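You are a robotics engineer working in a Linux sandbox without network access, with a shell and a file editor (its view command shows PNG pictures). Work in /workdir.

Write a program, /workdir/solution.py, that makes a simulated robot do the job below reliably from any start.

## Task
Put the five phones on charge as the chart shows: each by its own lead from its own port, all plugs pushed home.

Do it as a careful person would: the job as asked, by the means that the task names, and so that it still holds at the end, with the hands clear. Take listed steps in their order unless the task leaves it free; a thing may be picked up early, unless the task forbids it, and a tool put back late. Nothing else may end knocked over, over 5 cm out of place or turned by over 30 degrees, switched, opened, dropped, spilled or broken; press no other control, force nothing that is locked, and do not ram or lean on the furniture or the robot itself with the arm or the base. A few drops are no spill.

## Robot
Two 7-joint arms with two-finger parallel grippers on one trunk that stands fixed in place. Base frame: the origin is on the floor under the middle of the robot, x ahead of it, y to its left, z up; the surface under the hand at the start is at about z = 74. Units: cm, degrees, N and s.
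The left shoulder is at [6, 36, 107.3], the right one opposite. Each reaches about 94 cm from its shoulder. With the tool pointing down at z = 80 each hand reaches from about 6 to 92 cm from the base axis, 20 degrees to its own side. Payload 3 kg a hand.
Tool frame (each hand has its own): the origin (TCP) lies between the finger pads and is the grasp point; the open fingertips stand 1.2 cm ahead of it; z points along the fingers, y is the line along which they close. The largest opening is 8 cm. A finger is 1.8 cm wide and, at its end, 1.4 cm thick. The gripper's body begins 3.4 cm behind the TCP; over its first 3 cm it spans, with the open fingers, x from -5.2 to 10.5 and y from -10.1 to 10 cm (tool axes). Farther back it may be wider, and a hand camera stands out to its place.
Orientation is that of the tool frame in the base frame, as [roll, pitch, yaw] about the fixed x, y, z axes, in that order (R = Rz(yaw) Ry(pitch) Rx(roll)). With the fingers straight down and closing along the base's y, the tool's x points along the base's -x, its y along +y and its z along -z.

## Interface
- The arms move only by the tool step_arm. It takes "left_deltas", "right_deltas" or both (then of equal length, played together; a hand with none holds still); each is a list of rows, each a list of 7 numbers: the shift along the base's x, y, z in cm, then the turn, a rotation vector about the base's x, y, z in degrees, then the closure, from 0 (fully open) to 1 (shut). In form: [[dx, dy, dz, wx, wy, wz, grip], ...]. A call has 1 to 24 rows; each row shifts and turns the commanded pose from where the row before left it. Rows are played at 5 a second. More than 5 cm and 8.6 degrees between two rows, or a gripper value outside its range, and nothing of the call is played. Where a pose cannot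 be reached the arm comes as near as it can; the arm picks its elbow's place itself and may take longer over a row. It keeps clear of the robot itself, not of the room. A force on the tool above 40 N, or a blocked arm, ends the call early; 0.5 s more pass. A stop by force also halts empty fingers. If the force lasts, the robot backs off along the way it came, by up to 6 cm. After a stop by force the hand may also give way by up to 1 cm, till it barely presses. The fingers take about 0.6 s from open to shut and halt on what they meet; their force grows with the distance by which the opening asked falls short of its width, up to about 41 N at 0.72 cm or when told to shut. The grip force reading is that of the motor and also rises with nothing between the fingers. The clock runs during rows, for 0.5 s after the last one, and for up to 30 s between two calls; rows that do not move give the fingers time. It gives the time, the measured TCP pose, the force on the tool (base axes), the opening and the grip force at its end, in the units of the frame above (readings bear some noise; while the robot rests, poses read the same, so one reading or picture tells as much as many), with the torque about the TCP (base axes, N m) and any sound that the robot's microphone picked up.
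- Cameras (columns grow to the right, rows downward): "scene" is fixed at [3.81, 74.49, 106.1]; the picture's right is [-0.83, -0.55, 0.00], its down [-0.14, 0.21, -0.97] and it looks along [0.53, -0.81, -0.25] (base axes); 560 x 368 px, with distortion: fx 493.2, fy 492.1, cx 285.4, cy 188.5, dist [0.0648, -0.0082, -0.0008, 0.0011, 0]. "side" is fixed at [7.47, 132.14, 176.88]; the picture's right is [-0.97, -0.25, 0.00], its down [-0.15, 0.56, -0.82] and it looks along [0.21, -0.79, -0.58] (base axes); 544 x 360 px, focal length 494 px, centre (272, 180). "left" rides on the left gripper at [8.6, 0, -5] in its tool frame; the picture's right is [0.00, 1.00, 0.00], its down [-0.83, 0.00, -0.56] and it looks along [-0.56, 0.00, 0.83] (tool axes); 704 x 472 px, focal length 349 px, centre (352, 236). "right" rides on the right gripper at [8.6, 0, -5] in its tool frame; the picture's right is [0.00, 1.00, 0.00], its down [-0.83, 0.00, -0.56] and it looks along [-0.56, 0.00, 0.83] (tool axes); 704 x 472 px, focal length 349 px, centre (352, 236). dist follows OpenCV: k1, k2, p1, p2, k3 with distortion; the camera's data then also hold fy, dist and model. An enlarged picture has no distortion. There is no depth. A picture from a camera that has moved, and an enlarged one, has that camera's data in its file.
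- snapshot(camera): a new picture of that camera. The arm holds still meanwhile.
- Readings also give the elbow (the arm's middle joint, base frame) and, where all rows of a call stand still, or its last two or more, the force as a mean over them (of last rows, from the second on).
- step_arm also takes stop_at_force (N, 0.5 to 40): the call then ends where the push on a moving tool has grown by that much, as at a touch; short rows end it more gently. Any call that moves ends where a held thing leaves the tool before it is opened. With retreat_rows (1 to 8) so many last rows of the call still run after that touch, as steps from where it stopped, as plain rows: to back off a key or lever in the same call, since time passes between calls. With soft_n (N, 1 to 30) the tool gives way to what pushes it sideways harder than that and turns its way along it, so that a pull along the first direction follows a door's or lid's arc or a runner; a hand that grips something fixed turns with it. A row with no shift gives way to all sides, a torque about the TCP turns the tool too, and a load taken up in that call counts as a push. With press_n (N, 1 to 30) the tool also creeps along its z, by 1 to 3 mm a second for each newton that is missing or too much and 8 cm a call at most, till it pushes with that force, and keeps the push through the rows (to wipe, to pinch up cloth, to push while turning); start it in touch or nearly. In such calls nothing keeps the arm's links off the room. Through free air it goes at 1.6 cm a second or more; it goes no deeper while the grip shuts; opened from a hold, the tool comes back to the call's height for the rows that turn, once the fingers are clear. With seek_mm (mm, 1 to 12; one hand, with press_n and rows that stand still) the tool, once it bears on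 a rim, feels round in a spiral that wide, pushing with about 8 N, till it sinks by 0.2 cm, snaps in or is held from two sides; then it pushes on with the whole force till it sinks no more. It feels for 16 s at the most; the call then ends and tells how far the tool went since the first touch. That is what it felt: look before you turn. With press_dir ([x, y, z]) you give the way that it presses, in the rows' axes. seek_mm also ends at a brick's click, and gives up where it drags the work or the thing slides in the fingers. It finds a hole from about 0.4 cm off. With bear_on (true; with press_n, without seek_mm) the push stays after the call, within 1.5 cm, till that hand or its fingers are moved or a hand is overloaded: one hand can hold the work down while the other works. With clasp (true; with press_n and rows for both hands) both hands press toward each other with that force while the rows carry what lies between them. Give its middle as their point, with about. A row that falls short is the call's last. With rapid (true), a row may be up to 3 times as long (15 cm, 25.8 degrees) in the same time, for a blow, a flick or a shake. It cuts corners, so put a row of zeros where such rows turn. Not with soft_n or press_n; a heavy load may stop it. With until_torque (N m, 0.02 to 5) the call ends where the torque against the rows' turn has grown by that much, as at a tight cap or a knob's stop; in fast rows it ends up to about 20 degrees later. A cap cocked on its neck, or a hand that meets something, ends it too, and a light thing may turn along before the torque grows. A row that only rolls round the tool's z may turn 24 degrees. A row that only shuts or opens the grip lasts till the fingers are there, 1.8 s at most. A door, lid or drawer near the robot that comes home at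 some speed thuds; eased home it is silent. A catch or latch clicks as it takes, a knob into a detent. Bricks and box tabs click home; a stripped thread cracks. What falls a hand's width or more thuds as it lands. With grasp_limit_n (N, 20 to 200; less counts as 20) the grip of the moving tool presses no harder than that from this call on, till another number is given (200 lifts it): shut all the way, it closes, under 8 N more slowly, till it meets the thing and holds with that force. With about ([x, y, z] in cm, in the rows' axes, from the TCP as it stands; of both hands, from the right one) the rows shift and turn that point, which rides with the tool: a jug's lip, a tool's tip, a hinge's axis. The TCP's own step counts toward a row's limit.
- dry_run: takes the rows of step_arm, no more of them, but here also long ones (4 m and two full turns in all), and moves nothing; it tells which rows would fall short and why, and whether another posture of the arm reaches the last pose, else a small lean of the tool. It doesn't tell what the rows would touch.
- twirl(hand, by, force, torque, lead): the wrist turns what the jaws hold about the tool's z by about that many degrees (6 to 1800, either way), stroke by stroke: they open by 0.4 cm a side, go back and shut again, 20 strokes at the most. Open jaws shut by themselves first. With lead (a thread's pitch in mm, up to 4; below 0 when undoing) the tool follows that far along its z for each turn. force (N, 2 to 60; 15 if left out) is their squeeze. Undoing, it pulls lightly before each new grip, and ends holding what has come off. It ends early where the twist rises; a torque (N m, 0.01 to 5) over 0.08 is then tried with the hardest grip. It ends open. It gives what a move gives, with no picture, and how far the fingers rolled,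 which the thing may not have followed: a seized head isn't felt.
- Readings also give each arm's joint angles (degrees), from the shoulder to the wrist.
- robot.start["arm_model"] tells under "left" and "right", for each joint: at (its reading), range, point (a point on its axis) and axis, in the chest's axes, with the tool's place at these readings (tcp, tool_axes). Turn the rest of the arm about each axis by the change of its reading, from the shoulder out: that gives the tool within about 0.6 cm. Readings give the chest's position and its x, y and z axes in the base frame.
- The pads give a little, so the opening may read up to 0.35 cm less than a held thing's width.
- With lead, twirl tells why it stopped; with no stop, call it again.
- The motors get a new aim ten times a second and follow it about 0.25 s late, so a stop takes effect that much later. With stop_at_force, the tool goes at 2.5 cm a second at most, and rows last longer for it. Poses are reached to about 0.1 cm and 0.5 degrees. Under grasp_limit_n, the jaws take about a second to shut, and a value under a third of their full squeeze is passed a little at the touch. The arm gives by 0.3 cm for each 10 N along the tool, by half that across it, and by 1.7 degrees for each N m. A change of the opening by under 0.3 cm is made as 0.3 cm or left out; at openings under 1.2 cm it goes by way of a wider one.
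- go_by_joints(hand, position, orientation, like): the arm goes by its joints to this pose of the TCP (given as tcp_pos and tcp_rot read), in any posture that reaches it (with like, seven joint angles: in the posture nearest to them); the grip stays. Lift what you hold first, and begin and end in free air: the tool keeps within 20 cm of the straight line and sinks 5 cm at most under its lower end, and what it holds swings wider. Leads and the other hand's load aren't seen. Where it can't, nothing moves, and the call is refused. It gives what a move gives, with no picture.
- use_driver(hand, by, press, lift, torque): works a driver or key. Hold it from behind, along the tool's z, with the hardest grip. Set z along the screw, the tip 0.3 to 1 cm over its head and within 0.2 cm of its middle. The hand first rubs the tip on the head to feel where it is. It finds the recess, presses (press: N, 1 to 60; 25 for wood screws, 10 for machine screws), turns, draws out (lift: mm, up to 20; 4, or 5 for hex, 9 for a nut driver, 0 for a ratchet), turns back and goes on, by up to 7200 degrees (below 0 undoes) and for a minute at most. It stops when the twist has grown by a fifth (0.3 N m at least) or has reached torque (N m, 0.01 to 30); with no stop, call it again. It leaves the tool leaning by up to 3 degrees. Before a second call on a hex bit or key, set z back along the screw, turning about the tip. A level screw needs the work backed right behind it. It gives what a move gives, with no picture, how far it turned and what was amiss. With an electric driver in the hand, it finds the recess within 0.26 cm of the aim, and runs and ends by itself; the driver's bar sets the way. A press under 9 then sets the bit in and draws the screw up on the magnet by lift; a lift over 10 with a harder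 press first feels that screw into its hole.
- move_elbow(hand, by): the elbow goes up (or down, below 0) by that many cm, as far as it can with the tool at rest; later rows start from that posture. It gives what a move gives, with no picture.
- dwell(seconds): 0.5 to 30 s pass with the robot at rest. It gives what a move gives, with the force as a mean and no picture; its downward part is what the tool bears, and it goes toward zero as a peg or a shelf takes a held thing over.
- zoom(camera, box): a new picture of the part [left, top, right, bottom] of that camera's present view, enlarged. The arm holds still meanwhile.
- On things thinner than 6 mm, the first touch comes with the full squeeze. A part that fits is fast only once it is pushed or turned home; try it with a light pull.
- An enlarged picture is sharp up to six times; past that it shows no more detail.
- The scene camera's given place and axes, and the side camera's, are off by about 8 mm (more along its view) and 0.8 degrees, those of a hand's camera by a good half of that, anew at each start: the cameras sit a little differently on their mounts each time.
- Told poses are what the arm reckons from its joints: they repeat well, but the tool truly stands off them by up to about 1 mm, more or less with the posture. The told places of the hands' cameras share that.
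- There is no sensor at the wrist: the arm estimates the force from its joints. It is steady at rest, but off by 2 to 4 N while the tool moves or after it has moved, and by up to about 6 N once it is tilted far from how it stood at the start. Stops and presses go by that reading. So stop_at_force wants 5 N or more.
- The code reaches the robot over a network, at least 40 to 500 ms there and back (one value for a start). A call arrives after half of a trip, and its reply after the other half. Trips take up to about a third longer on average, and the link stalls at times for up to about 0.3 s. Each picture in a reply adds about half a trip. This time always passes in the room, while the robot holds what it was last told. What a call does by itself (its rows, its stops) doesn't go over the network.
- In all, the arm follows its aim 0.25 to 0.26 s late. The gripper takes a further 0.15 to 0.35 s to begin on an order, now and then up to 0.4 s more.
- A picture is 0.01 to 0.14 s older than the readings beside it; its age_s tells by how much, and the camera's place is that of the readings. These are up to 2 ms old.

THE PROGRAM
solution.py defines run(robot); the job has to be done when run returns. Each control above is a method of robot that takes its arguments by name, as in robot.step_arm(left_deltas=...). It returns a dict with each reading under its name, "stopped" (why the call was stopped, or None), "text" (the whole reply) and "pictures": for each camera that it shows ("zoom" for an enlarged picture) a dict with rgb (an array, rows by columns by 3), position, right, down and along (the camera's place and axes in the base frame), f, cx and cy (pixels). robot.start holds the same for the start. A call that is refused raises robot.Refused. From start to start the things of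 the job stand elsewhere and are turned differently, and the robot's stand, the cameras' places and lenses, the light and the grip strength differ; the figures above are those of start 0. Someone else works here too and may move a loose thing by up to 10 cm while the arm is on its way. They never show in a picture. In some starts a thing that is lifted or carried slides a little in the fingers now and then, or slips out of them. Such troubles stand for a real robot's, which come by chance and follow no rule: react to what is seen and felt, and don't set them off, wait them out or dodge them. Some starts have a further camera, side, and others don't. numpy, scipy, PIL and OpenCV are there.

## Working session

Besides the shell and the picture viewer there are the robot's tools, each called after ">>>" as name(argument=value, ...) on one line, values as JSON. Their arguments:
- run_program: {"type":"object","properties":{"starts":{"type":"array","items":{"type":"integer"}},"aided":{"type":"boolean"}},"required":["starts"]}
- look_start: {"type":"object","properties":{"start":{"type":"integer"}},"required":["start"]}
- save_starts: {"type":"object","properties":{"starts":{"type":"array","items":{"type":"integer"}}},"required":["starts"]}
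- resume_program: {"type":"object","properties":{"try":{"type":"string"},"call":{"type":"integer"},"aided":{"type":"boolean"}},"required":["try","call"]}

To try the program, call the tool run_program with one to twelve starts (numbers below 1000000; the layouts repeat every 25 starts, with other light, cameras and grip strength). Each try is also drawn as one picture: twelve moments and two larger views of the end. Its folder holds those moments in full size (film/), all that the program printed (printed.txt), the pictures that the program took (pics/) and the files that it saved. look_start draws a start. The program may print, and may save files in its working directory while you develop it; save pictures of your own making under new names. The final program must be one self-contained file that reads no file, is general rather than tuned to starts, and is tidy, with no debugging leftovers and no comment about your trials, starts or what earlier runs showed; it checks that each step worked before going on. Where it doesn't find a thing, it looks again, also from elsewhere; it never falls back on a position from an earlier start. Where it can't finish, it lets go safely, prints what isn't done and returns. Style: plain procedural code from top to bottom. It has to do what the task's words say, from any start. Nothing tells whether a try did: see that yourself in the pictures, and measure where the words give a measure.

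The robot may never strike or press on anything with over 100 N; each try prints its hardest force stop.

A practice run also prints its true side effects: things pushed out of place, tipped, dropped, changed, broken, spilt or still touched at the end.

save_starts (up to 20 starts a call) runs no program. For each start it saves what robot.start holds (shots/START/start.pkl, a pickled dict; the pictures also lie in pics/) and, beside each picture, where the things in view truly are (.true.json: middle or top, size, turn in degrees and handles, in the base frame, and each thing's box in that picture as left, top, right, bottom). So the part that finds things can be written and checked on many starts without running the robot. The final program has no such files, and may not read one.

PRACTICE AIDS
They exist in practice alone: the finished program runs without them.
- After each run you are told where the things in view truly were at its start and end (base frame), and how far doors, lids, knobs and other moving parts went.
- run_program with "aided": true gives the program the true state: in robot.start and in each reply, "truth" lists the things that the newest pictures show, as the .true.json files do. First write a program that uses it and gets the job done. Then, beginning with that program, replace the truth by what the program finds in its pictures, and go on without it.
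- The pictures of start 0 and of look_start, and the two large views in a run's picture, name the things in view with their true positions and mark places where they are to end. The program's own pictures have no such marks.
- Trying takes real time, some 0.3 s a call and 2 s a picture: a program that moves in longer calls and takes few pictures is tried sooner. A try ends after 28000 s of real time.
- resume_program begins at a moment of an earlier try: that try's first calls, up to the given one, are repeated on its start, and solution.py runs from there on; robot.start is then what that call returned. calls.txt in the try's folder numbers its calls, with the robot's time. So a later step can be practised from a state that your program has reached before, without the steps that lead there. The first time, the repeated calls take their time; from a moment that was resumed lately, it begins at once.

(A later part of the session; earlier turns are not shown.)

```bash
cd /workdir && grep -v ELBOW runs/019_start2024/log.txt | sed 's/hand out of reach, approached as far as the arm can//' | cut -c1-150 | sed 's/  */ /g'
```

```text
park r 1 [ 6 -21 1 119 0 82 7] [ 2 -36 140]
40,10 yaw 0 rel 37 l True [ 20 8 17 151 -6 22 42] [ 17 30 137]
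40,10 yaw 90 rel 127 l True [ 69 9 -29 151 12 21 119] [ 14 26 137]
40,10 yaw 125 rel 162 l True [120 39 -74 146 63 42 119] [ 2 13 131]
40,10 yaw 0 rel 37 l True [105 18 -61 149 38 27 10] [ 10 21 136]
40,10 yaw -90 rel -53 l True [ 85 11 -44 150 20 23 -67] [ 13 24 137]
40,10 yaw -125 rel -88 l True [ 79 10 -39 151 18 22 -100] [ 13 25 137]
40,10 yaw 0 rel 37 l True [104 18 -60 149 37 26 11] [ 10 21 136]
29,5 yaw 0 rel 53 l True [133 13 -72 157 34 22 30] [ 5 24 138]
29,5 yaw 90 rel 143 l True [143 29 -78 154 59 34 103] [ -2 19 134]
[14 28] SHORT left : row 5 (row 5: joint 7 at its end (1 is at the shoulder); short by 0.0 cm and 7.0 degrees)
29,5 yaw 125 rel 178 l False [150 66 -84 151 83 66 119] [-15 14 120]
29,5 yaw 0 rel 53 l True [149 58 -83 151 79 59 2] [-13 15 123]
29,5 yaw -90 rel -37 l True [148 50 -82 152 75 52 -86] [-11 16 127]
29,5 yaw -125 rel -72 l True [ 147 46 -81 152 72 48 -120] [ -9 16 129]
29,5 yaw 0 rel 53 l True [149 58 -83 151 79 59 3] [-13 15 123]
40,36 yaw 0 rel 0 l True [102 36 -86 161 69 39 -46] [ 10 16 132]
40,36 yaw 90 rel 90 l True [103 49 -86 160 77 50 40] [ 9 11 128]
40,36 yaw 125 rel 125 l True [103 52 -86 160 78 54 74] [ 8 10 126]
40,36 yaw 0 rel 0 l True [102 37 -87 161 69 40 -47] [ 10 15 132]
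40,36 yaw -90 rel -90 l True [ 102 20 -89 163 51 26 -126] [ 12 24 137]
40,36 yaw -125 rel -125 l True [ 105 14 -95 164 40 22 -153] [ 12 27 138]
40,36 yaw 0 rel 0 l True [102 38 -86 161 69 40 -47] [ 10 15 132]
28,-28 yaw 0 rel 71 l True [ 97 44 -30 96 28 48 54] [ 7 9 125]
[31 73] SHORT left : row 9 (row 9: the arm would meet the other arm; short by 0.0 cm and 8.0 degrees)
28,-28 yaw 90 rel 161 l False [ 98 44 -31 96 29 48 119] [ 6 9 125]
[32 76] SHORT left : row 1 (row 1: the arm would meet the other arm; short by 0.0 cm and 8.0 degrees)
28,-28 yaw 125 rel 196 l False [ 98 44 -31 96 29 48 119] [ 6 9 125]
28,-28 yaw 0 rel 71 l True [ 89 41 -20 96 18 46 60] [ 10 9 126]
28,-28 yaw -90 rel -19 l True [ 74 39 -3 97 3 44 -20] [ 14 11 127]
28,-28 yaw -125 rel -54 l True [ 67 39 4 97 -4 44 -52] [ 16 11 127]
28,-28 yaw 0 rel 71 l True [ 88 41 -20 97 18 45 61] [ 10 10 126]
[38 89] SHORT left : row 3 (row 3: the arm is stretched; short by 2.7 cm and 0.0 degrees)
28,-38 yaw 0 rel 73 l True [ 81 58 -12 63 12 60 68] [ 13 6 117]
[40 92] SHORT left : row 7 (row 7: the arm would meet the other arm; short by 0.0 cm and 8.0 degrees)
28,-38 yaw 90 rel 163 l False [ 81 59 -13 62 13 60 118] [ 12 5 117]
[41 94] SHORT left : row 1 (row 1: the arm would meet the other arm; short by 0.0 cm and 8.0 degrees)
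28,-38 yaw 125 rel 198 l False [ 81 59 -13 62 13 60 118] [ 13 5 117]
28,-38 yaw 0 rel 73 l True [76 58 -4 63 4 59 72] [ 14 6 117]
28,-38 yaw -90 rel -17 l True [ 67 58 11 62 -11 60 -12] [ 17 7 117]
28,-38 yaw -125 rel -52 l True [ 63 60 17 62 -16 61 -45] [ 18 7 117]
28,-38 yaw 0 rel 73 l True [75 58 -3 62 3 60 73] [ 14 6 117]
[46 105] SHORT left : row 4 (row 4: the arm is stretched; short by 1.6 cm and 0.0 degrees)
back l 1 [ 41 -14 -22 137 -6 57 23] [ 8 39 140]
park l 1 [ 37 -23 -24 119 -9 83 16] [ 4 42 139]
40,10 yaw 0 rel 37 r True [ 16 8 20 151 -8 21 43] [ 17 -30 137]
40,10 yaw 90 rel 127 r True [ 69 9 -29 151 12 22 119] [ 14 -26 137]
40,10 yaw 125 rel 162 r True [120 39 -75 146 64 43 119] [ 2 -13 130]
40,10 yaw 0 rel 37 r True [105 19 -61 149 39 27 9] [ 9 -21 136]
40,10 yaw -90 rel -53 r True [ 86 12 -45 150 20 23 -67] [ 13 -24 137]
40,10 yaw -125 rel -88 r True [ 80 10 -39 150 18 22 -101] [ 13 -25 137]
40,10 yaw 0 rel 37 r True [105 19 -61 149 38 27 10] [ 9 -21 136]
29,5 yaw 0 rel 53 r True [134 14 -72 157 36 23 28] [ 5 -23 137]
29,5 yaw 90 rel 143 r True [143 31 -79 154 60 35 102] [ -3 -19 134]
[61 140] SHORT right : row 5 (row 5: joint 7 at its end (1 is at the shoulder); short by 0.0 cm and 7.0 degrees)
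29,5 yaw 125 rel 178 r False [150 68 -84 151 84 68 119] [-16 -14 118]
29,5 yaw 0 rel 53 r True [149 62 -84 152 82 63 1] [-14 -14 121]
29,5 yaw -90 rel -37 r True [149 56 -82 152 79 57 -88] [-13 -15 124]
29,5 yaw -125 rel -72 r True [ 148 54 -82 152 77 55 -122] [-12 -15 125]
29,5 yaw 0 rel 53 r True [149 63 -83 151 82 64 2] [-14 -14 121]
40,36 yaw 0 rel -0 r True [103 43 -86 160 73 45 -49] [ 9 -13 130]
40,36 yaw 90 rel 90 r True [103 53 -86 160 79 54 39] [ 8 -9 126]
40,36 yaw 125 rel 125 r True [104 56 -86 159 81 56 74] [ 8 -8 125]
40,36 yaw 0 rel -0 r True [102 44 -86 160 74 46 -49] [ 9 -12 130]
40,36 yaw -90 rel -90 r True [ 102 30 -87 161 63 34 -134] [ 11 -19 135]
40,36 yaw -125 rel -125 r True [ 102 23 -88 162 55 28 -163] [ 11 -22 136]
40,36 yaw 0 rel -0 r True [103 44 -86 160 74 46 -48] [ 9 -12 129]
28,-28 yaw 0 rel 71 r True [123 73 -72 92 73 72 36] [ -4 -6 114]
[78 184] SHORT right : row 11 (row 11: joint 7 at its end (1 is at the shoulder); short by 0.0 cm and 6.0 degrees)
28,-28 yaw 90 rel 161 r False [126 86 -84 91 86 84 118] [ -6 -6 108]
[79 187] SHORT right : row 1 (row 1: joint 7 at its end (1 is at the shoulder); short by 0.0 cm and 8.0 degrees)
28,-28 yaw 125 rel 196 r False [126 87 -84 91 87 84 119] [ -6 -6 108]
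28,-28 yaw 0 rel 71 r True [124 78 -76 92 78 76 36] [ -5 -6 112]
28,-28 yaw -90 rel -19 r True [123 74 -73 92 73 73 -54] [ -4 -6 114]
28,-28 yaw -125 rel -54 r True [123 72 -71 92 72 71 -88] [ -4 -6 115]
28,-28 yaw 0 rel 71 r True [125 78 -77 92 79 77 36] [ -5 -6 112]
[85 201] SHORT right : row 3 (row 3: the arm is stretched; short by 2.6 cm and 0.0 degrees)
[86 202] STOPPED stopped in row 5 (right hand): the arm was blocked; the commanded pose is now the measured one
28,-38 yaw 0 rel 73 r False [ 72 93 -165 5 165 96 71] [ 18 -6 114]
[87 207] SHORT right : row 2 (row 2: joint 4 at its end (1 is at the shoulder); short by 0.4 cm and 8.0 degrees)
28,-38 yaw 90 rel 163 r False [ 74 93 -151 6 151 96 78] [ 19 -6 113]
[88 208] SHORT right : row 2 (row 2: joint 4 at its end (1 is at the shoulder); short by 0.3 cm and 4.0 degrees)
28,-38 yaw 125 rel 198 r False [ 74 92 -132 6 133 95 89] [ 20 -7 111]
[89 209] SHORT right : row 1 (row 1: joint 4 at its end (1 is at the shoulder); short by 0.9 cm and 6.0 degrees)
28,-38 yaw 0 rel 73 r False [ 75 93 -132 7 133 95 88] [ 20 -7 111]
[90 210] SHORT right : row 1 (row 1: the arm would meet the other arm; short by 0.2 cm and 7.0 degrees)
28,-38 yaw -90 rel -17 r False [ 75 93 -132 7 133 95 87] [ 20 -7 111]
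[91 210] SHORT right : row 1 (row 1: the arm would meet the other arm; short by 0.2 cm and 8.0 degrees)
28,-38 yaw -125 rel -52 r False [ 75 93 -132 7 133 95 87] [ 20 -7 111]
[92 211] SHORT right : row 1 (row 1: joint 4 at its end (1 is at the shoulder); short by 0.9 cm and 6.0 degrees)
28,-38 yaw 0 rel 73 r False [ 75 93 -132 7 133 95 87] [ 20 -7 111]
[93 212] SHORT right : row 3 (row 3: the arm is stretched; short by 4.0 cm and 5.0 degrees)
back r 1 [ 106 73 -111 131 64 94 -30] [ 6 -6 119]
```

```bash
cd /workdir && cat > an6.py <<'EOF'
import glob,pickle,numpy as np,sys
for D in sorted(sum((glob.glob(a) for a in sys.argv[1:]),[])):
    first={}; worst={}
    for f in sorted(glob.glob(D+'/p*.pkl')):
        p=pickle.load(open(f,'rb'))
        for n,t in p['truth'].items():
            if 'plug' in n or 'lead' in n: continue
            c=np.array(t['centre']); first.setdefault(n,c); d=c-first[n]
            if np.linalg.norm(d)>max(0.25,np.linalg.norm(worst.get(n,(0,0))[0])): worst[n]=(d.round(1),f[-12:-4])
    print(D[5:],len(first),worst)
EOF
python3 an6.py 'runs/018_*' 'runs/016_*' 'runs/015_*'; cat src/c_fixed.py | sed -n 1,110p
```

```text
015_start59 0 {}
016_start59 5 {}
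018_start1200 5 {}
018_start1301 5 {'teal cased phone': (array([-0.5,  0.1,  0. ]), '206_left')}
018_start1412 5 {}
018_start1515 5 {}
018_start1616 5 {}
018_start1721 5 {}
018_start1802 5 {}
018_start1923 5 {}
018_start2024 5 {}
018_start2114 5 {}

# ---------------------------------------------------------------- cameras, phones, charger and chart

def pad_corner(pic, inward):
    """Slopes of the rays to a finger pad's innermost point and to the edge at its tip, or None."""
    light = cv2.GaussianBlur(pic["rgb"].astype(np.float32).max(2), (0, 0), 1.5)
    dark, bright = np.percentile(light, [8, 70])
    pad = cv2.morphologyEx((light < dark + 0.4 * (bright - dark)).astype(np.uint8), cv2.MORPH_OPEN,
                           np.ones((15, 15), np.uint8))
    count, labels, stats, _ = cv2.connectedComponentsWithStats(pad)
    if count < 2:
        return None
    pad = labels == 1 + np.argmax(stats[1:, cv2.CC_STAT_AREA])
    top = np.argmax(pad.any(1))
    columns = np.nonzero(pad[top:top + int(0.13 * pic["f"])].any(0))[0]
    inner = columns.max() if inward > 0 else columns.min()
    span = (inner - inward * np.linspace(0.05, 0.09, 20) * pic["f"]).astype(int)
    if top < 3 or not 3 < inner < pad.shape[1] - 4 or span.min() < 0 or span.max() >= pad.shape[1]:
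        return None
    edge = np.median(np.argmax(pad[:, span], axis=0))
    return (inner - pic["cx"]) / pic["f"], (edge - pic["cy"]) / pic["f"]


def mount_error(first, second):
    """Where a hand camera truly sits (right, down, along, roll), from pictures of its two open pads."""
    a, b = pad_corner(first, 1), pad_corner(second, -1)
    if a is None or b is None:
        return None
    depth = FULL_OPENING / (b[0] - a[0])
    along = PAD_DEPTH - depth
    error = np.array([-depth * (a[0] + b[0]) / 2, PAD_EDGE_DROP - (PAD_EDGE_DEPTH - along) * (a[1] + b[1]) / 2,
                      along, (a[1] - b[1]) / (b[0] - a[0] + 0.14)])
    error[0] += error[3] * 3.9
    return error if np.abs(error[:3]).max() < 1.3 and abs(error[3]) < 0.03 else None


def case_template(step):
    """Weights that answer to the near end of a phone's case seen from above; anchored at its socket."""
    x, y = np.meshgrid(np.arange(-1.0, 6.0, step), np.arange(-4.4, 4.41, step), indexing="ij")
    ahead, aside = 1.0 - x, np.abs(y) - 2.5
    outside = np.hypot(np.maximum(ahead, 0), np.maximum(aside, 0)) + np.minimum(np.maximum(ahead, aside), 0) - 1.0
    parts = []
    for part in (x < 0.9, (x > 1.5) & (y > 0), (x > 1.5) & (y < 0)):
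        ring = part & (outside < 0.0) & (outside > -0.4)
        flank = part & (((outside > 0.25) & (outside < 0.7)) | ((outside < -0.65) & (outside > -1.1)))
        parts.append((ring / ring.sum() - flank / flank.sum()).astype(np.float32))
    return parts, (int(round(4.4 / step)), int(round(1.0 / step)))


def find_phones(pics):
    """Rough socket place of each phone that the pictures from above show, by its case's colour."""
    step = 0.1
    xs, ys = np.arange(35.0, 92.0, step), np.arange(-70.0, 70.0, step)
    parts, anchor = case_template(step)
    found = {}
    for pic in pics:
        tone = tones(sample(pic["rgb"], project(pic, grid_points(xs, ys, PHONE_TOP - 0.1))), pic["table"])
        for name, wanted in PHONE_TONES.items():
            if name == "grey":
                neutral = ramp(np.hypot(tone[..., 1] - wanted[1], tone[..., 2] - wanted[2]), 0.2, 0.08)
                share = np.nan_to_num(neutral * ramp(tone[..., 0], -0.8, -0.25))
            else:
                share = ramp(hue_share(tone, wanted, 16.0), 0.35, 0.8)
            answers = np.array([cv2.filter2D(share.astype(np.float32), -1, part, anchor=anchor) for part in parts])
            score = (answers.min(0) + answers.mean(0)) / 2
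            i, j = np.unravel_index(score.argmax(), score.shape)
            if score[i, j] > max(0.25, found.get(name, (0.0,))[0]):
                found[name] = (float(score[i, j]), np.array([xs[i], ys[j], SOCKET_Z]))
    return {name: place for name, (_, place) in found.items()}


def find_ports(pic, front, middle):
    """Rough places of the charger's five ports, from left to right, in a picture of its face; or None."""
    step = 0.05
    xs, ys = front + np.arange(-5.0, 5.0, step), middle + np.arange(-14.0, 14.0, step)
    light = np.log(pic["rgb"].astype(np.float32).mean(2) + 4)
    level = {rise: np.nan_to_num(sample(light, project(pic, grid_points(xs, ys, SOCKET_Z + rise))))
             for rise in (-0.9, -0.5, -0.15, 0.15, 0.5)}
    inside = cv2.dilate(cv2.blur(np.maximum(level[-0.15], level[0.15]), (5, 1)), np.ones((1, 15), np.uint8))
    beside = cv2.blur((level[-0.15] + level[0.15]) / 2, (5, 1))
    around = [cv2.blur(level[rise], (21, 1)) for rise in (-0.9, -0.5, 0.5)]
    darker = np.min(around + [np.roll(beside, 19, 1), np.roll(beside, -19, 1)], axis=0) - inside
    darker = np.clip(darker, -0.1, 0.3)
    best = (0.05, None)
    for yaw in np.arange(-12.0, 12.1, 1.0):
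        offsets = np.outer(PORT_PITCH * np.arange(2, -3, -1), heading(yaw + 90))
        score = np.mean([np.roll(darker, -np.round(o[:2] / step).astype(int), (0, 1)) for o in offsets], axis=0)
        score = cv2.GaussianBlur(score, (0, 0), 1.5)
        i, j = np.unravel_index(score.argmax(), score.shape)
        if score[i, j] > best[0]:
            best = (score[i, j], np.array([xs[i], ys[j], SOCKET_Z]) + offsets)
    return best[1]


def sight_socket(pic, place, kind, search):
    """Point of a socket's face, close to place, at which the picture shows its hole, and how clear that is."""
    step = 0.01
    size = PLUGS[kind]
    half = np.array(size["hole"]) / 2
    across, upward = (np.arange(-reach, reach, step) for reach in half + size["rim"] + search + 0.05)
    points = place + across[:, None] * heading(90) + upward[:, None, None] * UP
    face = cv2.GaussianBlur(np.log(sample(pic["rgb"], project(pic, points)) + 12), (0, 0), 1.2)
    edges = []
    for axis, window in ((1, (1, int(1.5 * half[1] / step))), (0, (int(1.5 * half[0] / step), 1))):
        slope = cv2.blur(np.nan_to_num(np.gradient(face, axis=axis)), window)
        edges.append(np.sqrt(np.linalg.norm(slope, axis=2) + 1e-4))
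    sides = []
    for axis, edge, reach in ((1, edges[0], half[0]), (0, edges[1], half[1])):
        for sign in (-1, 1):
            sides.append(sum(np.roll(edge, sign * int(round(r / step)), axis) for r in (reach, reach + size["rim"])))
```

```bash
cd /workdir && cat > an7.py <<'EOF'
import glob,pickle,numpy as np,sys
exec(''.join(open(f).read() for f in sorted(glob.glob('src/*.py'))))
def stat(job,pic,end):
    body = laid_out(job.sockets[end] + [-1.4, 0, 0.3], 0, np.linspace(-0.6, 0.6, 7), np.linspace(-0.3, 0.3, 5))
    table = laid_out(job.sockets[end] * [1, 1, 0] + [-3, 0, TABLE], 0, np.linspace(-3, 0, 15), np.linspace(-5, 5, 40))
    body, table = (sample(pic["rgb"], project(pic, points)).reshape(-1, 3) for points in (body, table))
    if np.isnan(table).any() or np.isnan(body).any(): return -1,None
    t=tones(body, np.median(table, axis=0))
    return np.mean(lead_shares(t)[end[0]] > 0.4),np.median(t,0)
H={True:[],False:[]}
for D in sorted(glob.glob('runs/018_*')):
    for f in sorted(glob.glob(D+'/s???.pkl')):
        n=int(f[-7:-4]); job=SimpleNamespace(**pickle.load(open(f,'rb')))
        pics=[pickle.load(open(f'{D}/p{n-1:03d}_left.pkl','rb')),pickle.load(open(f'{D}/p{n:03d}_right.pkl','rb'))]
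        T={**pics[0]['truth'],**pics[1]['truth']}
        for end in job.sockets:
            t=T.get(f'{end[0]} {end[1]} plug')
            if t is None: continue
            seated=bool(np.linalg.norm(np.array(t['centre'])-job.sockets[end]+[1.25,0,0])<0.7)
            s=[stat(job,p,end) for p in pics]; m=max(x[0] for x in s); H[seated].append(m)
            if (seated and m<0.7) or (not seated and m>0.3): print(D[-4:],n,end,seated,[(round(a,2),None if b is None else b.round(2)) for a,b in s],np.round(np.array(t['centre'])-job.sockets[end],1))
for k in H: print(k,np.histogram(H[k],[-2,0,.1,.3,.5,.7,.9,1.1])[0])
EOF
python3 an7.py | sed 's/np.float64//g; s/array//g' | cut -c1-170 | awk 'NR<=25 || /^(True|False)/'
```

```text
1200 194 ('pink', 'oval') False [(-1, None), ((0.43), ([-0.35,  0.07,  0.  ], dtype=float32))] [-1.2 -4.1 -2.6]
1200 194 ('white', 'oval') True [((0.69), ([ 0.38, -0.04,  0.13], dtype=float32)), (-1, None)] [-1.6 -0.3  0. ]
1200 263 ('white', 'oval') True [((0.6), ([ 0.36, -0.03,  0.13], dtype=float32)), (-1, None)] [-1.6 -0.3  0. ]
1200 285 ('white', 'oval') True [((0.6), ([ 0.37, -0.03,  0.13], dtype=float32)), (-1, None)] [-1.6 -0.3  0. ]
1515 274 ('blue', 'oval') True [(-1, None), (-1, None)] [-1.4  0.2  0. ]
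1515 274 ('white', 'oval') True [(-1, None), (-1, None)] [-1.4  0.1  0. ]
1802 310 ('pink', 'oval') True [(-1, None), (-1, None)] [-1.2  0.2  0. ]
1802 310 ('white', 'flat') True [(-1, None), (-1, None)] [-1.1  0.1  0. ]
1802 310 ('orange', 'flat') True [(-1, None), (-1, None)] [-1.1  0.1  0. ]
1802 325 ('pink', 'oval') True [(-1, None), (-1, None)] [-1.2  0.2  0. ]
True [   6    0    0    0    3   11 1273]
False [   8 1501   17    1    0    0    0]
```

```bash
cd /workdir && cp -r src src_v018 && python3 - <<'EOF'
import re
def sub(path, old, new, count=1):
    s=open(path).read()
    assert s.count(old)>=1, (path, old[:60])
    open(path,'w').write(s.replace(old,new,count))
def subfn(path, name, new):
    s=open(path).read()
    m=re.search(r'^def '+name+r'\(.*?(?=^\n\n|\Z)', s, re.S|re.M)
    assert m, name
    open(path,'w').write(s[:m.start()]+new.strip('\n')+'\n'+s[m.end():])
open('ed.py','w').write('''import re
def sub(path, old, new, count=1):
    s=open(path).read()
    assert s.count(old)>=1, (path, old[:60])
    open(path,'w').write(s.replace(old,new,count))
def subfn(path, name, new):
    s=open(path).read()
    m=re.search(r'^def '+name+r'\\(.*?(?=^\\n\\n|\\Z)', s, re.S|re.M)
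    assert m, name
    open(path,'w').write(s[:m.start()]+new.strip('\\n')+'\\n'+s[m.end():])
''')
sub('src/a_head.py','SHOULDER, REACH = (6.0, 36.0), 80.0','SHOULDER, NEAREST, FARTHEST = (6.0, 36.0), 30.0, 78.0')
subfn('src/b_motion.py','rows_through','''
def from_shoulder(hand, points):
    return np.asarray(points)[..., :2] - [SHOULDER[0], SHOULDER[1] * SIDE[hand]]


def kept_in_reach(hand, poses, nearest=NEAREST, farthest=FARTHEST):
    """The poses, shifted where need be into the ring round the shoulder in which the arm works at ease."""
    poses, offset = np.array(poses), from_shoulder(hand, poses)
    distance = np.linalg.norm(offset, axis=-1, keepdims=True)
    poses[..., :2] += offset * (np.clip(distance, nearest, farthest) / distance - 1)
    return poses


def rows_through(job, hand, goals, pace):
    """Rows that take a hand through the goal poses, at most pace cm each."""
    rows, start = [], hand_pose(job, hand)
    for goal in goals:
        ends = np.linalg.norm(from_shoulder(hand, [start, goal]), axis=1)
        for count in range(1, 1000):
            way = kept_in_reach(hand, np.linspace(start, goal, count + 1), min(*ends, NEAREST), max(*ends, FARTHEST))
            steps = np.diff(way, axis=0)
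            if np.linalg.norm(steps[:, :3], axis=1).max() <= pace and np.abs(steps[0, 3:]).sum() <= 8.4:
                break
        for a, b in zip(way, way[1:]):
            turn = (hand_turn(*b[3:]) * hand_turn(*a[3:]).inv()).as_rotvec(degrees=True)
            rows.append([float(value) for value in (*(b[:3] - a[:3]), *turn, job.closure[hand])])
        start = goal
    return rows
''')
subfn('src/b_motion.py','move','''
def stands_at(job, hand, pose):
    miss = hand_pose(job, hand) - pose
    return np.linalg.norm(miss[:3]) < 0.5 and np.abs(miss[3:]).max() < 3.0


def move(job, hand, *goals, pace=4.5, **options):
    """Moves a hand through the goal poses; True if it stands at the last one."""
    return play(job, {hand: rows_through(job, hand, goals, pace)}, **options) and stands_at(job, hand, goals[-1])
''')
subfn('src/b_motion.py','move_both','''
def move_both(job, poses):
    """Takes the hands to their poses, and brings an elbow that has swung aside back up."""
    for _ in range(3):
        play(job, {hand: rows_through(job, hand, [pose], 4.5) for hand, pose in poses.items()})
        for hand, pose in poses.items():
            aside = heading(bearing(from_shoulder(hand, pose)) + 90)[:2]
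            if abs(from_shoulder(hand, job.reading[hand + "_elbow"]) @ aside) > 9:
                job.reading = job.robot.move_elbow(hand=hand, by=30)
        if all(stands_at(job, hand, pose) for hand, pose in poses.items()):
            return
''')
subfn('src/e_survey.py','park_pose','''
def park(job, hand):
    """Takes a hand up and aside, so that the other one has the whole table."""
    move(job, hand, pose_at([50.0, SIDE[hand] * max(32.0, SIDE[hand] * job.middle + 30), TABLE + 52]))
''')
sub('src/e_survey.py','move_both(job, {hand: [pose] for hand, pose in poses.items()})','move_both(job, poses)')
sub('src/e_survey.py','''        move_both(job, {hand: [camera_over([job.front - 20 + shift, job.middle + (22 + shift) * SIDE[hand],
                                            TABLE + 28])] for hand in missing})''','''        move_both(job, {hand: camera_over([job.front - 20 + shift, job.middle + (22 + shift) * SIDE[hand], TABLE + 28])
                        for hand in missing})''')
sub('src/e_survey.py','''    move(job, other, raised(hand_pose(job, other), TABLE + 20), park_pose(job, other, middle))''','''    move(job, other, raised(hand_pose(job, other), TABLE + 20))
    park(job, other)''')
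subfn('src/e_survey.py','overview','''
def overview(job):
    """Checks the seated plugs; gives a map of the table in front of the phones, with the loose plugs on it."""
    poses = overview_poses(job)
    lower_hand = min(HANDS, key=lambda hand: hand_pose(job, hand)[2])
    move(job, lower_hand, poses[lower_hand])
    pics = look_from(job, poses)
    for end in job.snapped:
        shares = [share for share in (seated_share(job, pic, end) for pic in pics) if share is not None]
        if shares and max(shares) < 0.3:
            job.seated.discard(end)
        elif shares and max(shares) > 0.6:
            job.seated.add(end)
    view = top_view(job, pics, [job.edge, job.middle - 54], [job.front + 3, job.middle + 54], 0.1)
    view.plugs = find_plugs(view)
    return view
''')
sub('src/e_survey.py','''def shows_seated(job, pic, end):
    """Whether the picture shows the lead's colour where its plug's body lies in the socket."""''','''def seated_share(job, pic, end):
    """How much of the lead's colour a picture shows where its plug's body belongs; None if that is out of view."""''')
sub('src/e_survey.py','''        return False
    return np.mean(lead_shares(tones(body, np.median(table, axis=0)))[end[0]] > 0.4) > 0.4''','''        return None
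    return np.mean(lead_shares(tones(body, np.median(table, axis=0)))[end[0]] > 0.4)''')

subfn('src/f_handle.py','within_reach','''
def within_reach(job, hand, pose, spare=0.0):
    """Whether a hand can work at pose with its fingers down, and keep off the room's walls."""
    offset = from_shoulder(hand, pose)
    return (NEAREST + spare < np.linalg.norm(offset) < FARTHEST - spare and abs(pose[1] - job.middle) < 50
            and -160 < SIDE[hand] * (pose[3] - bearing(offset)) < 140)
''')
subfn('src/f_handle.py','clear_place','''
def rank(job, end):
    """Order of work, which keeps seated leads off loose plugs and from being wound round one another."""
    phone = job.sockets[end[0], "oval"][1] - job.ports[:, 1].mean()
    if end[1] == "oval":
        return (1 if phone > 0 else 3) + abs(phone) / 200
    return (2 if phone > 0 else 0) - np.sign(phone) * (job.sockets[end][1] - job.ports[:, 1].mean()) / 100


def outward_of(job, end, points):
    """How far points close to the phones lie outward of a socket; -inf for those that lie farther off."""
    socket = job.sockets[end]
    aside = (points[..., 1] - socket[1]) * np.sign(socket[1] - job.ports[:, 1].mean())
    return np.where(points[..., 0] > socket[0] - 13, aside, -np.inf)


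def in_wake(job, end, points):
    """Whether points lie where a cable comes down on the table from its socket."""
    return np.abs(outward_of(job, end, points) + 2.5) < 5.5


def clear_place(job, view, end, near, hand, lead_by=np.zeros(3)):
    """A free patch of table for a plug, close to near; hand gets there, or lead_by away from there, and it can be
    taken from there to its socket."""
    taken = np.max([share for name, share in view.shares.items() if name != end[0]], axis=0) > 0.55
    points = view.points[::5, ::5]
    room = distance_transform_edt(~taken)[::5, ::5] * view.step
    distance = np.linalg.norm(points[..., :2] - near[:2], axis=2)
    crossed = distance * read_map(view, taken, np.linspace(near[:3], points, 50)[8:]).mean(0)
    score = np.minimum(room, 3.0) - 0.1 * distance - 0.5 * crossed + job.chance.uniform(0, 0.4, room.shape)
    score -= 9 * ((points[..., 0] > job.front - 6) | (points[..., 0] < job.edge + 5))
    for other in job.sockets:
        if other in job.seated or rank(job, other) < rank(job, end):
            score -= 3 * in_wake(job, other, points)
        if other in job.seated and other[0] == end[0]:
            score -= 9 * (np.linalg.norm(points - job.sockets[other], axis=2) > 38)
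    takers = [one for one in HANDS if within_reach(job, one, pose_at(job.sockets[end]))]
    places = points.reshape(-1, 3)[np.argsort(-score.ravel())]
    return next((place for place in places if within_reach(job, hand, pose_at(place + lead_by))
                 and any(within_reach(job, one, pose_at(place), 3.0) for one in takers)), places[0])
''')
subfn('src/f_handle.py','approach','''
def approach(job, hand, pose, opening):
    """Parks the other hand and brings this one from above to pose; True if it got there."""
    park(job, HANDS[hand == "left"])
    job.closure[hand] = 1.0 - opening / FULL_OPENING
    return move(job, hand, raised(pose, pose[2] + 7), pose)
''')
subfn('src/f_handle.py','let_go','''
def let_go(job, hand, back=0.0):
    """Opens the fingers a little and takes the hand away, at first by so many cm toward the robot."""
    set_opening(job, hand, max(job.reading[hand + "_gripper_width"] + 0.6, 1.4))
    if back:
        shift(job, hand, [-back, 0, 0], 0.5)
    withdraw(job, hand)
''')
subfn('src/f_handle.py','drag_cable','''
def draw_pinched(job, view, end, near, hand, start):
    """Slides a pinched cable a little along itself, then lifts it over to free table."""
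    away = 4.0 * (start[:3] - near) * [1, 1, 0] / np.linalg.norm(start[:2] - near[:2])
    lead_by = (start[:3] - near) * [1, 1, 0]
    drawn = raised(start + np.r_[min(away[0], 0), away[1], 0, 0, 0, 0], start[2] + 0.7)
    goal = raised(pose_at(clear_place(job, view, end, near + away, hand, lead_by) + lead_by, start[3]), start[2] + 0.7)
    for pose in (drawn, goal):
        pose[0] = np.clip(pose[0], job.edge + 3, job.front - 6)
    way = [drawn, raised(0.7 * drawn + 0.3 * goal, start[2] + 2.5), raised(goal, start[2] + 2.5), goal]
    way = [pose for pose in kept_in_reach(hand, way) if clearance(job, pose, PINCH_OPENING) > 0.2]
    move(job, hand, raised(start, drawn[2]), *way, pace=0.5, stop_at_force=9)


def drag_cable(job, view, end, near):
    """Draws a lead, by its cable, toward free table, so that the plug at near can be taken."""
    hold = cable_hold(job, view, end[0], near)
    if hold is None:
        return
    hand, start = hold.hand, hold.pose
    if approach(job, hand, raised(start, TABLE + 9), hold.opening) and lower(job, hand, start - [0, 0, 0.15, 0, 0, 0]) < 0.8:
        start = raised(start, hand_pose(job, hand)[2] + 0.06)
        if hold.way == "hook":
            move(job, hand, start, start - [start[0] - job.front + 7, 0, 0, 0, 0, 0], pace=0.5, stop_at_force=15)
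        elif move(job, hand, start) and set_opening(job, hand, LIGHT_PINCH) < 0.55:
            draw_pinched(job, view, end, near, hand, start)
    if hold.way == "pinch":
        set_opening(job, hand, hold.opening)
    withdraw(job, hand)
''')
sub('src/f_handle.py','opening = 1.7 if way','opening = PINCH_OPENING if way')
sub('src/a_head.py','HOOK_PITCH = 22.0\n','HOOK_PITCH = 22.0\nPINCH_OPENING, LIGHT_PINCH = 1.7, 0.18\n')
sub('src/f_handle.py','            job.seated.add(end)\n','            job.snapped.add(end)\n            job.seated.add(end)\n')
subfn('src/f_handle.py','take_turn','''
def take_turn(job, view, end, plug, hand, seat):
    """Looks closely at a plug and picks it up; plugs it in if seat, else lays it where it is easy to take."""
    lead, hold = end[0], plug_hold(job, view, plug, hand)
    look = pose_at([*(hold.pose[:3] + 4.0 * heading(hold.pose[3]))[:2], TABLE + 8.6], hold.pose[3])
    if not approach(job, hand, kept_in_reach(hand, look), hold.opening):
        job.hemmed_in.add(end)
        return withdraw(job, hand)
    close = top_view(job, [picture(job, hand)], plug.place - 7, plug.place + 7, 0.05)
    close.plugs = find_plugs(close)
    plug = next((seen for seen in close.plugs if seen.lead == lead and np.linalg.norm(seen.place - plug.place) < 2), None)
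    if plug is None:
        return withdraw(job, hand)
    hold = plug_hold(job, close, plug, hand)
    if hold is not None:
        job.closure[hand] = 1.0 - hold.opening / FULL_OPENING
    if hold is None or lower(job, hand, hold.pose) > 0.45:
        job.hemmed_in.add(end)
        return withdraw(job, hand)
    kind, measured = pick_up(job, hand, hold)
    if job.reading[hand + "_gripper_width"] < 0.55:
        return let_go(job, hand)
    if kind is None or (hold.forward and measured is None):
        if job.tries[end] % 3 == 0:
            job.hemmed_in.add(end)
        if flatten(job, hand, close, lead, hold):
            return None
    end = (lead, kind or end[1])
    seat = seat and measured and end not in job.seated and within_reach(job, hand, pose_at(job.sockets[end]))
    if seat and plug_in(job, hand, end, *measured):
        return let_go(job, hand, 0.4)
    if job.reading[hand + "_gripper_width"] < 0.55:
        return let_go(job, hand)
    place = clear_place(job, view, end, hand_pose(job, hand)[:3], hand)
    outward = np.clip(bearing(place - [job.edge, job.middle, 0]), -80, 80)
    return lay_down(job, hand, place, outward if hold.forward else np.sign(hold.pose[3] or 1) * 100)
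''')
s=open('src/g_run.py').read()
s=re.sub(r'def rank\(.*?\n\n\n','',s,1,re.S); open('src/g_run.py','w').write(s)
subfn('src/g_run.py','next_step','''
def choose_end(job, plugs):
    """The end to work on, and whether it may go in yet: a plug on which the next cable would lie comes first."""
    waiting = [end for end in job.sockets if end not in job.seated and job.tries[end] < TRIES]
    first = min(waiting, key=lambda end: rank(job, end) + 0.4 * max(job.tries[end] - 3, 0))
    if first[1] == "oval" and first in plugs:
        for end in waiting:
            if end != first and end in plugs and job.tries[end] < 3 and in_wake(job, first, plugs[end].place):
                return end, outward_of(job, end, plugs[first].place) < -8
    return first, True


def next_step(job, view):
    """Works on the end whose turn it is: plugs it in, or brings it to where it can be taken."""
    plugs = loose_plugs(job, view)
    end, seat = choose_end(job, plugs)
    job.tries[end] += 1
    plug, hands = plugs.get(end), []
    if plug is not None and end not in job.hemmed_in:
        socket = pose_at(job.sockets[end])
        holds = {hand: plug_hold(job, view, plug, hand) for hand in hands_for(plug.place, socket)}
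        hands = sorted((hand for hand in holds if holds[hand]),
                       key=lambda hand: (not holds[hand].forward, not within_reach(job, hand, socket)))
    job.hemmed_in.discard(end)
    if hands:
        take_turn(job, view, end, plug, hands[0], seat)
        return
    near = plug.place if plug is not None else stray_point(job, view, end[0])
    if near is not None:
        drag_cable(job, view, end, near)
''')
sub('src/g_run.py','tries=Counter(),','snapped=set(), tries=Counter(),')
sub('src/a_head.py','TRIES = 9','TRIES = 12')
# dev hooks
sub('dev.py',"lambda job,view,end,plug,hand: say('TURN',end,hand,'try',job.tries[end])","lambda job,view,end,plug,hand,seat: say('TURN',end,hand,'try',job.tries[end],seat)")
sub('dev.py',"lambda job,view,lead,near: say('DRAG',lead,rel(near))","lambda job,view,end,near: say('DRAG',*end,rel(near))")
sub('dev.py',"o==0 and say","o<0.5 and say")
sub('dev.py',"say('      STOPPED',r['stopped'][:130])","say('      STOPPED',r['stopped'][:90],[f.name for f in traceback.extract_stack() if f.name not in('g','play','move')][-2:],r['left_force'],r['right_force'])\n            elif r.get('stopped') and any(f.name in('draw_pinched','drag_cable') for f in traceback.extract_stack()[-4:]): say('      touch',r['stopped'][:40])\n            if n=='move_elbow': say('      RAISED',k['hand'],DEV.job.reading[k['hand']+'_elbow'],r[k['hand']+'_elbow'])")
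sub('dev.py',"import pickle,","import traceback, pickle,")
sub('dev.py',"job.seated=set(job.seated); job.drops=getattr(job,'drops',{h:[] for h in HANDS})","job.snapped=getattr(job,'snapped',set(job.seated))")
sub('dev.py',"hook('flatten'","hook('clear_place',after=lambda r,*a: say('   place',rel(r)))\nhook('flatten'")
sub('sumry.py',"elif x.startswith('ELBOW')","elif x.startswith('RAISED'): out.append('^')\n        elif x.startswith('touch'): out.append('t')\n        elif x.startswith('ELBOW')")
sub('sumry.py','''f" DRAG{x[5]}@{c}:"''','''f" D{x[5]}{x.split()[2][0].upper()}@{c}:"''')
EOF
python3 build.py && cat > t2.py <<'EOF'
# offline: what next_step would choose on saved overviews
import glob,pickle,numpy as np,sys,time
exec(''.join(open(f).read() for f in sorted(glob.glob('src/*.py'))))
np.set_printoptions(precision=1,suppress=True)
D=sys.argv[1]
for n in map(int,sys.argv[2].split(',')):
    job=SimpleNamespace(**pickle.load(open(f'{D}/s{n:03d}.pkl','rb')))
    pics=[pickle.load(open(f'{D}/p{n-1:03d}_left.pkl','rb')),pickle.load(open(f'{D}/p{n:03d}_right.pkl','rb'))]
    view = top_view(job, pics, [job.edge, job.middle - 54], [job.front + 3, job.middle + 54], 0.1); view.plugs = find_plugs(view)
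    plugs=loose_plugs(job,view); print(n,choose_end(job,plugs))
    for end,p in plugs.items():
        t=time.time()
        hs={h:plug_hold(job,view,p,h) for h in HANDS}; c=cable_hold(job,view,end[0],p.place)
        print('  ',end,p.place[:2],round(p.yaw),{h[0]:(x and x.forward) for h,x in hs.items()},c and (c.hand,c.way,c.pose[[0,1,3]]),c and clear_place(job,view,end,p.place,c.hand)[:2],round(time.time()-t,2))
EOF
python3 t2.py runs/018_start1923 22; python3 t2.py runs/018_start1515 85,207
```

```text
1317 lines
22 (('green', 'flat'), True)
   ('blue', 'flat') [ 47.1 -21.1] -97 {'l': np.True_, 'r': np.True_} ('right', 'pinch', array([ 47.5, -18.2,  84.7])) [ 44.9 -22.1] 0.08
   ('blue', 'oval') [46.4 31.1] 90 {'l': np.True_, 'r': None} ('left', 'pinch', array([46.5, 27.5, 88.8])) [44.9 30.9] 0.06
   ('pink', 'oval') [ 44.  -10.4] -103 {'l': np.True_, 'r': np.True_} ('right', 'pinch', array([44.7, -7.6, 75.4])) [ 37.9 -16.1] 0.06
   ('white', 'flat') [33.3 -8.5] -82 {'l': np.True_, 'r': np.True_} ('right', 'pinch', array([ 32.8,  -4.8, -86.7])) [28.9 -8.1] 0.06
   ('white', 'oval') [27.1 44.2] 97 {'l': None, 'r': None} ('right', 'pinch', array([27.7, 38.5, 91.4])) [39.9 33.9] 0.06
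   ('orange', 'oval') [ 37.2 -11.8] -85 {'l': np.True_, 'r': np.True_} ('right', 'pinch', array([ 37. ,  -8.5, -85.1])) [ 36.9 -11.1] 0.06
   ('green', 'flat') [27.1 21.8] 100 {'l': None, 'r': np.True_} ('right', 'pinch', array([27.7, 18.6, 99.9])) [27.4 18.9] 0.05
   ('green', 'oval') [ 35.4 -30.1] -80 {'l': np.True_, 'r': None} ('right', 'pinch', array([ 34.8, -26.8, -81.6])) [ 36.4 -30.6] 0.05
85 (('white', 'oval'), np.True_)
   ('blue', 'oval') [49.3  6.2] 93 {'l': None, 'r': None} ('right', 'hook', array([49.9, -0.4,  0. ])) [40.7  6.7] 0.15
   ('blue', 'flat') [ 51.9 -46. ] -92 {'l': None, 'r': None} ('right', 'hook', array([49.9, -0.4,  0. ])) [ 45.2 -46.3] 0.28
   ('pink', 'oval') [ 43.4 -28.8] -83 {'l': np.True_, 'r': np.True_} ('right', 'pinch', array([ 43.1, -25.8, -82.9])) [ 43.7 -28.8] 0.06
   ('white', 'flat') [ 40.8 -42.5] -82 {'l': None, 'r': np.True_} ('right', 'pinch', array([ 40.3, -38.9, -85.5])) [ 41.2 -42.8] 0.06
   ('white', 'oval') [44.   9.7] 88 {'l': np.True_, 'r': np.True_} ('left', 'pinch', array([43.8,  6.6, 87.2])) [43.7 13.2] 0.06
   ('orange', 'oval') [ 51. -35.] -95 {'l': None, 'r': None} ('right', 'hook', array([ 49.4, -23.2,   0. ])) [ 45.2 -37.8] 0.13
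   ('green', 'oval') [ 36.5 -53. ] -85 {'l': None, 'r': np.True_} ('right', 'pinch', array([ 36.2, -50. , -83.2])) [ 38.2 -50.3] 0.06
207 (('blue', 'flat'), True)
   ('blue', 'flat') [ 49.1 -34.2] -52 {'l': None, 'r': None} ('right', 'pinch', array([ 47. , -31.6, -55. ])) [ 45.2 -27.3] 0.07
   ('pink', 'oval') [ 41.6 -29.9] -86 {'l': None, 'r': None} ('right', 'pinch', array([ 40.8, -24.6, -71.2])) [ 40.2 -33.8] 0.05
   ('white', 'flat') [ 39.6 -28.4] -84 {'l': None, 'r': None} ('right', 'pinch', array([ 39.5, -22.4,  81.6])) [ 44.7 -18.8] 0.07
   ('orange', 'oval') [ 48.1 -38.4] -62 {'l': None, 'r': None} ('right', 'pinch', array([ 45. , -33.9, -48.6])) [ 45.2 -39.8] 0.06
   ('green', 'oval') [ 36.5 -53. ] -84 {'l': None, 'r': np.True_} ('right', 'pinch', array([ 36.1, -49.4, -84.8])) [ 38.2 -49.8] 0.06<stdin>:243: DeprecationWarning: 'count' is passed as positional argument
```

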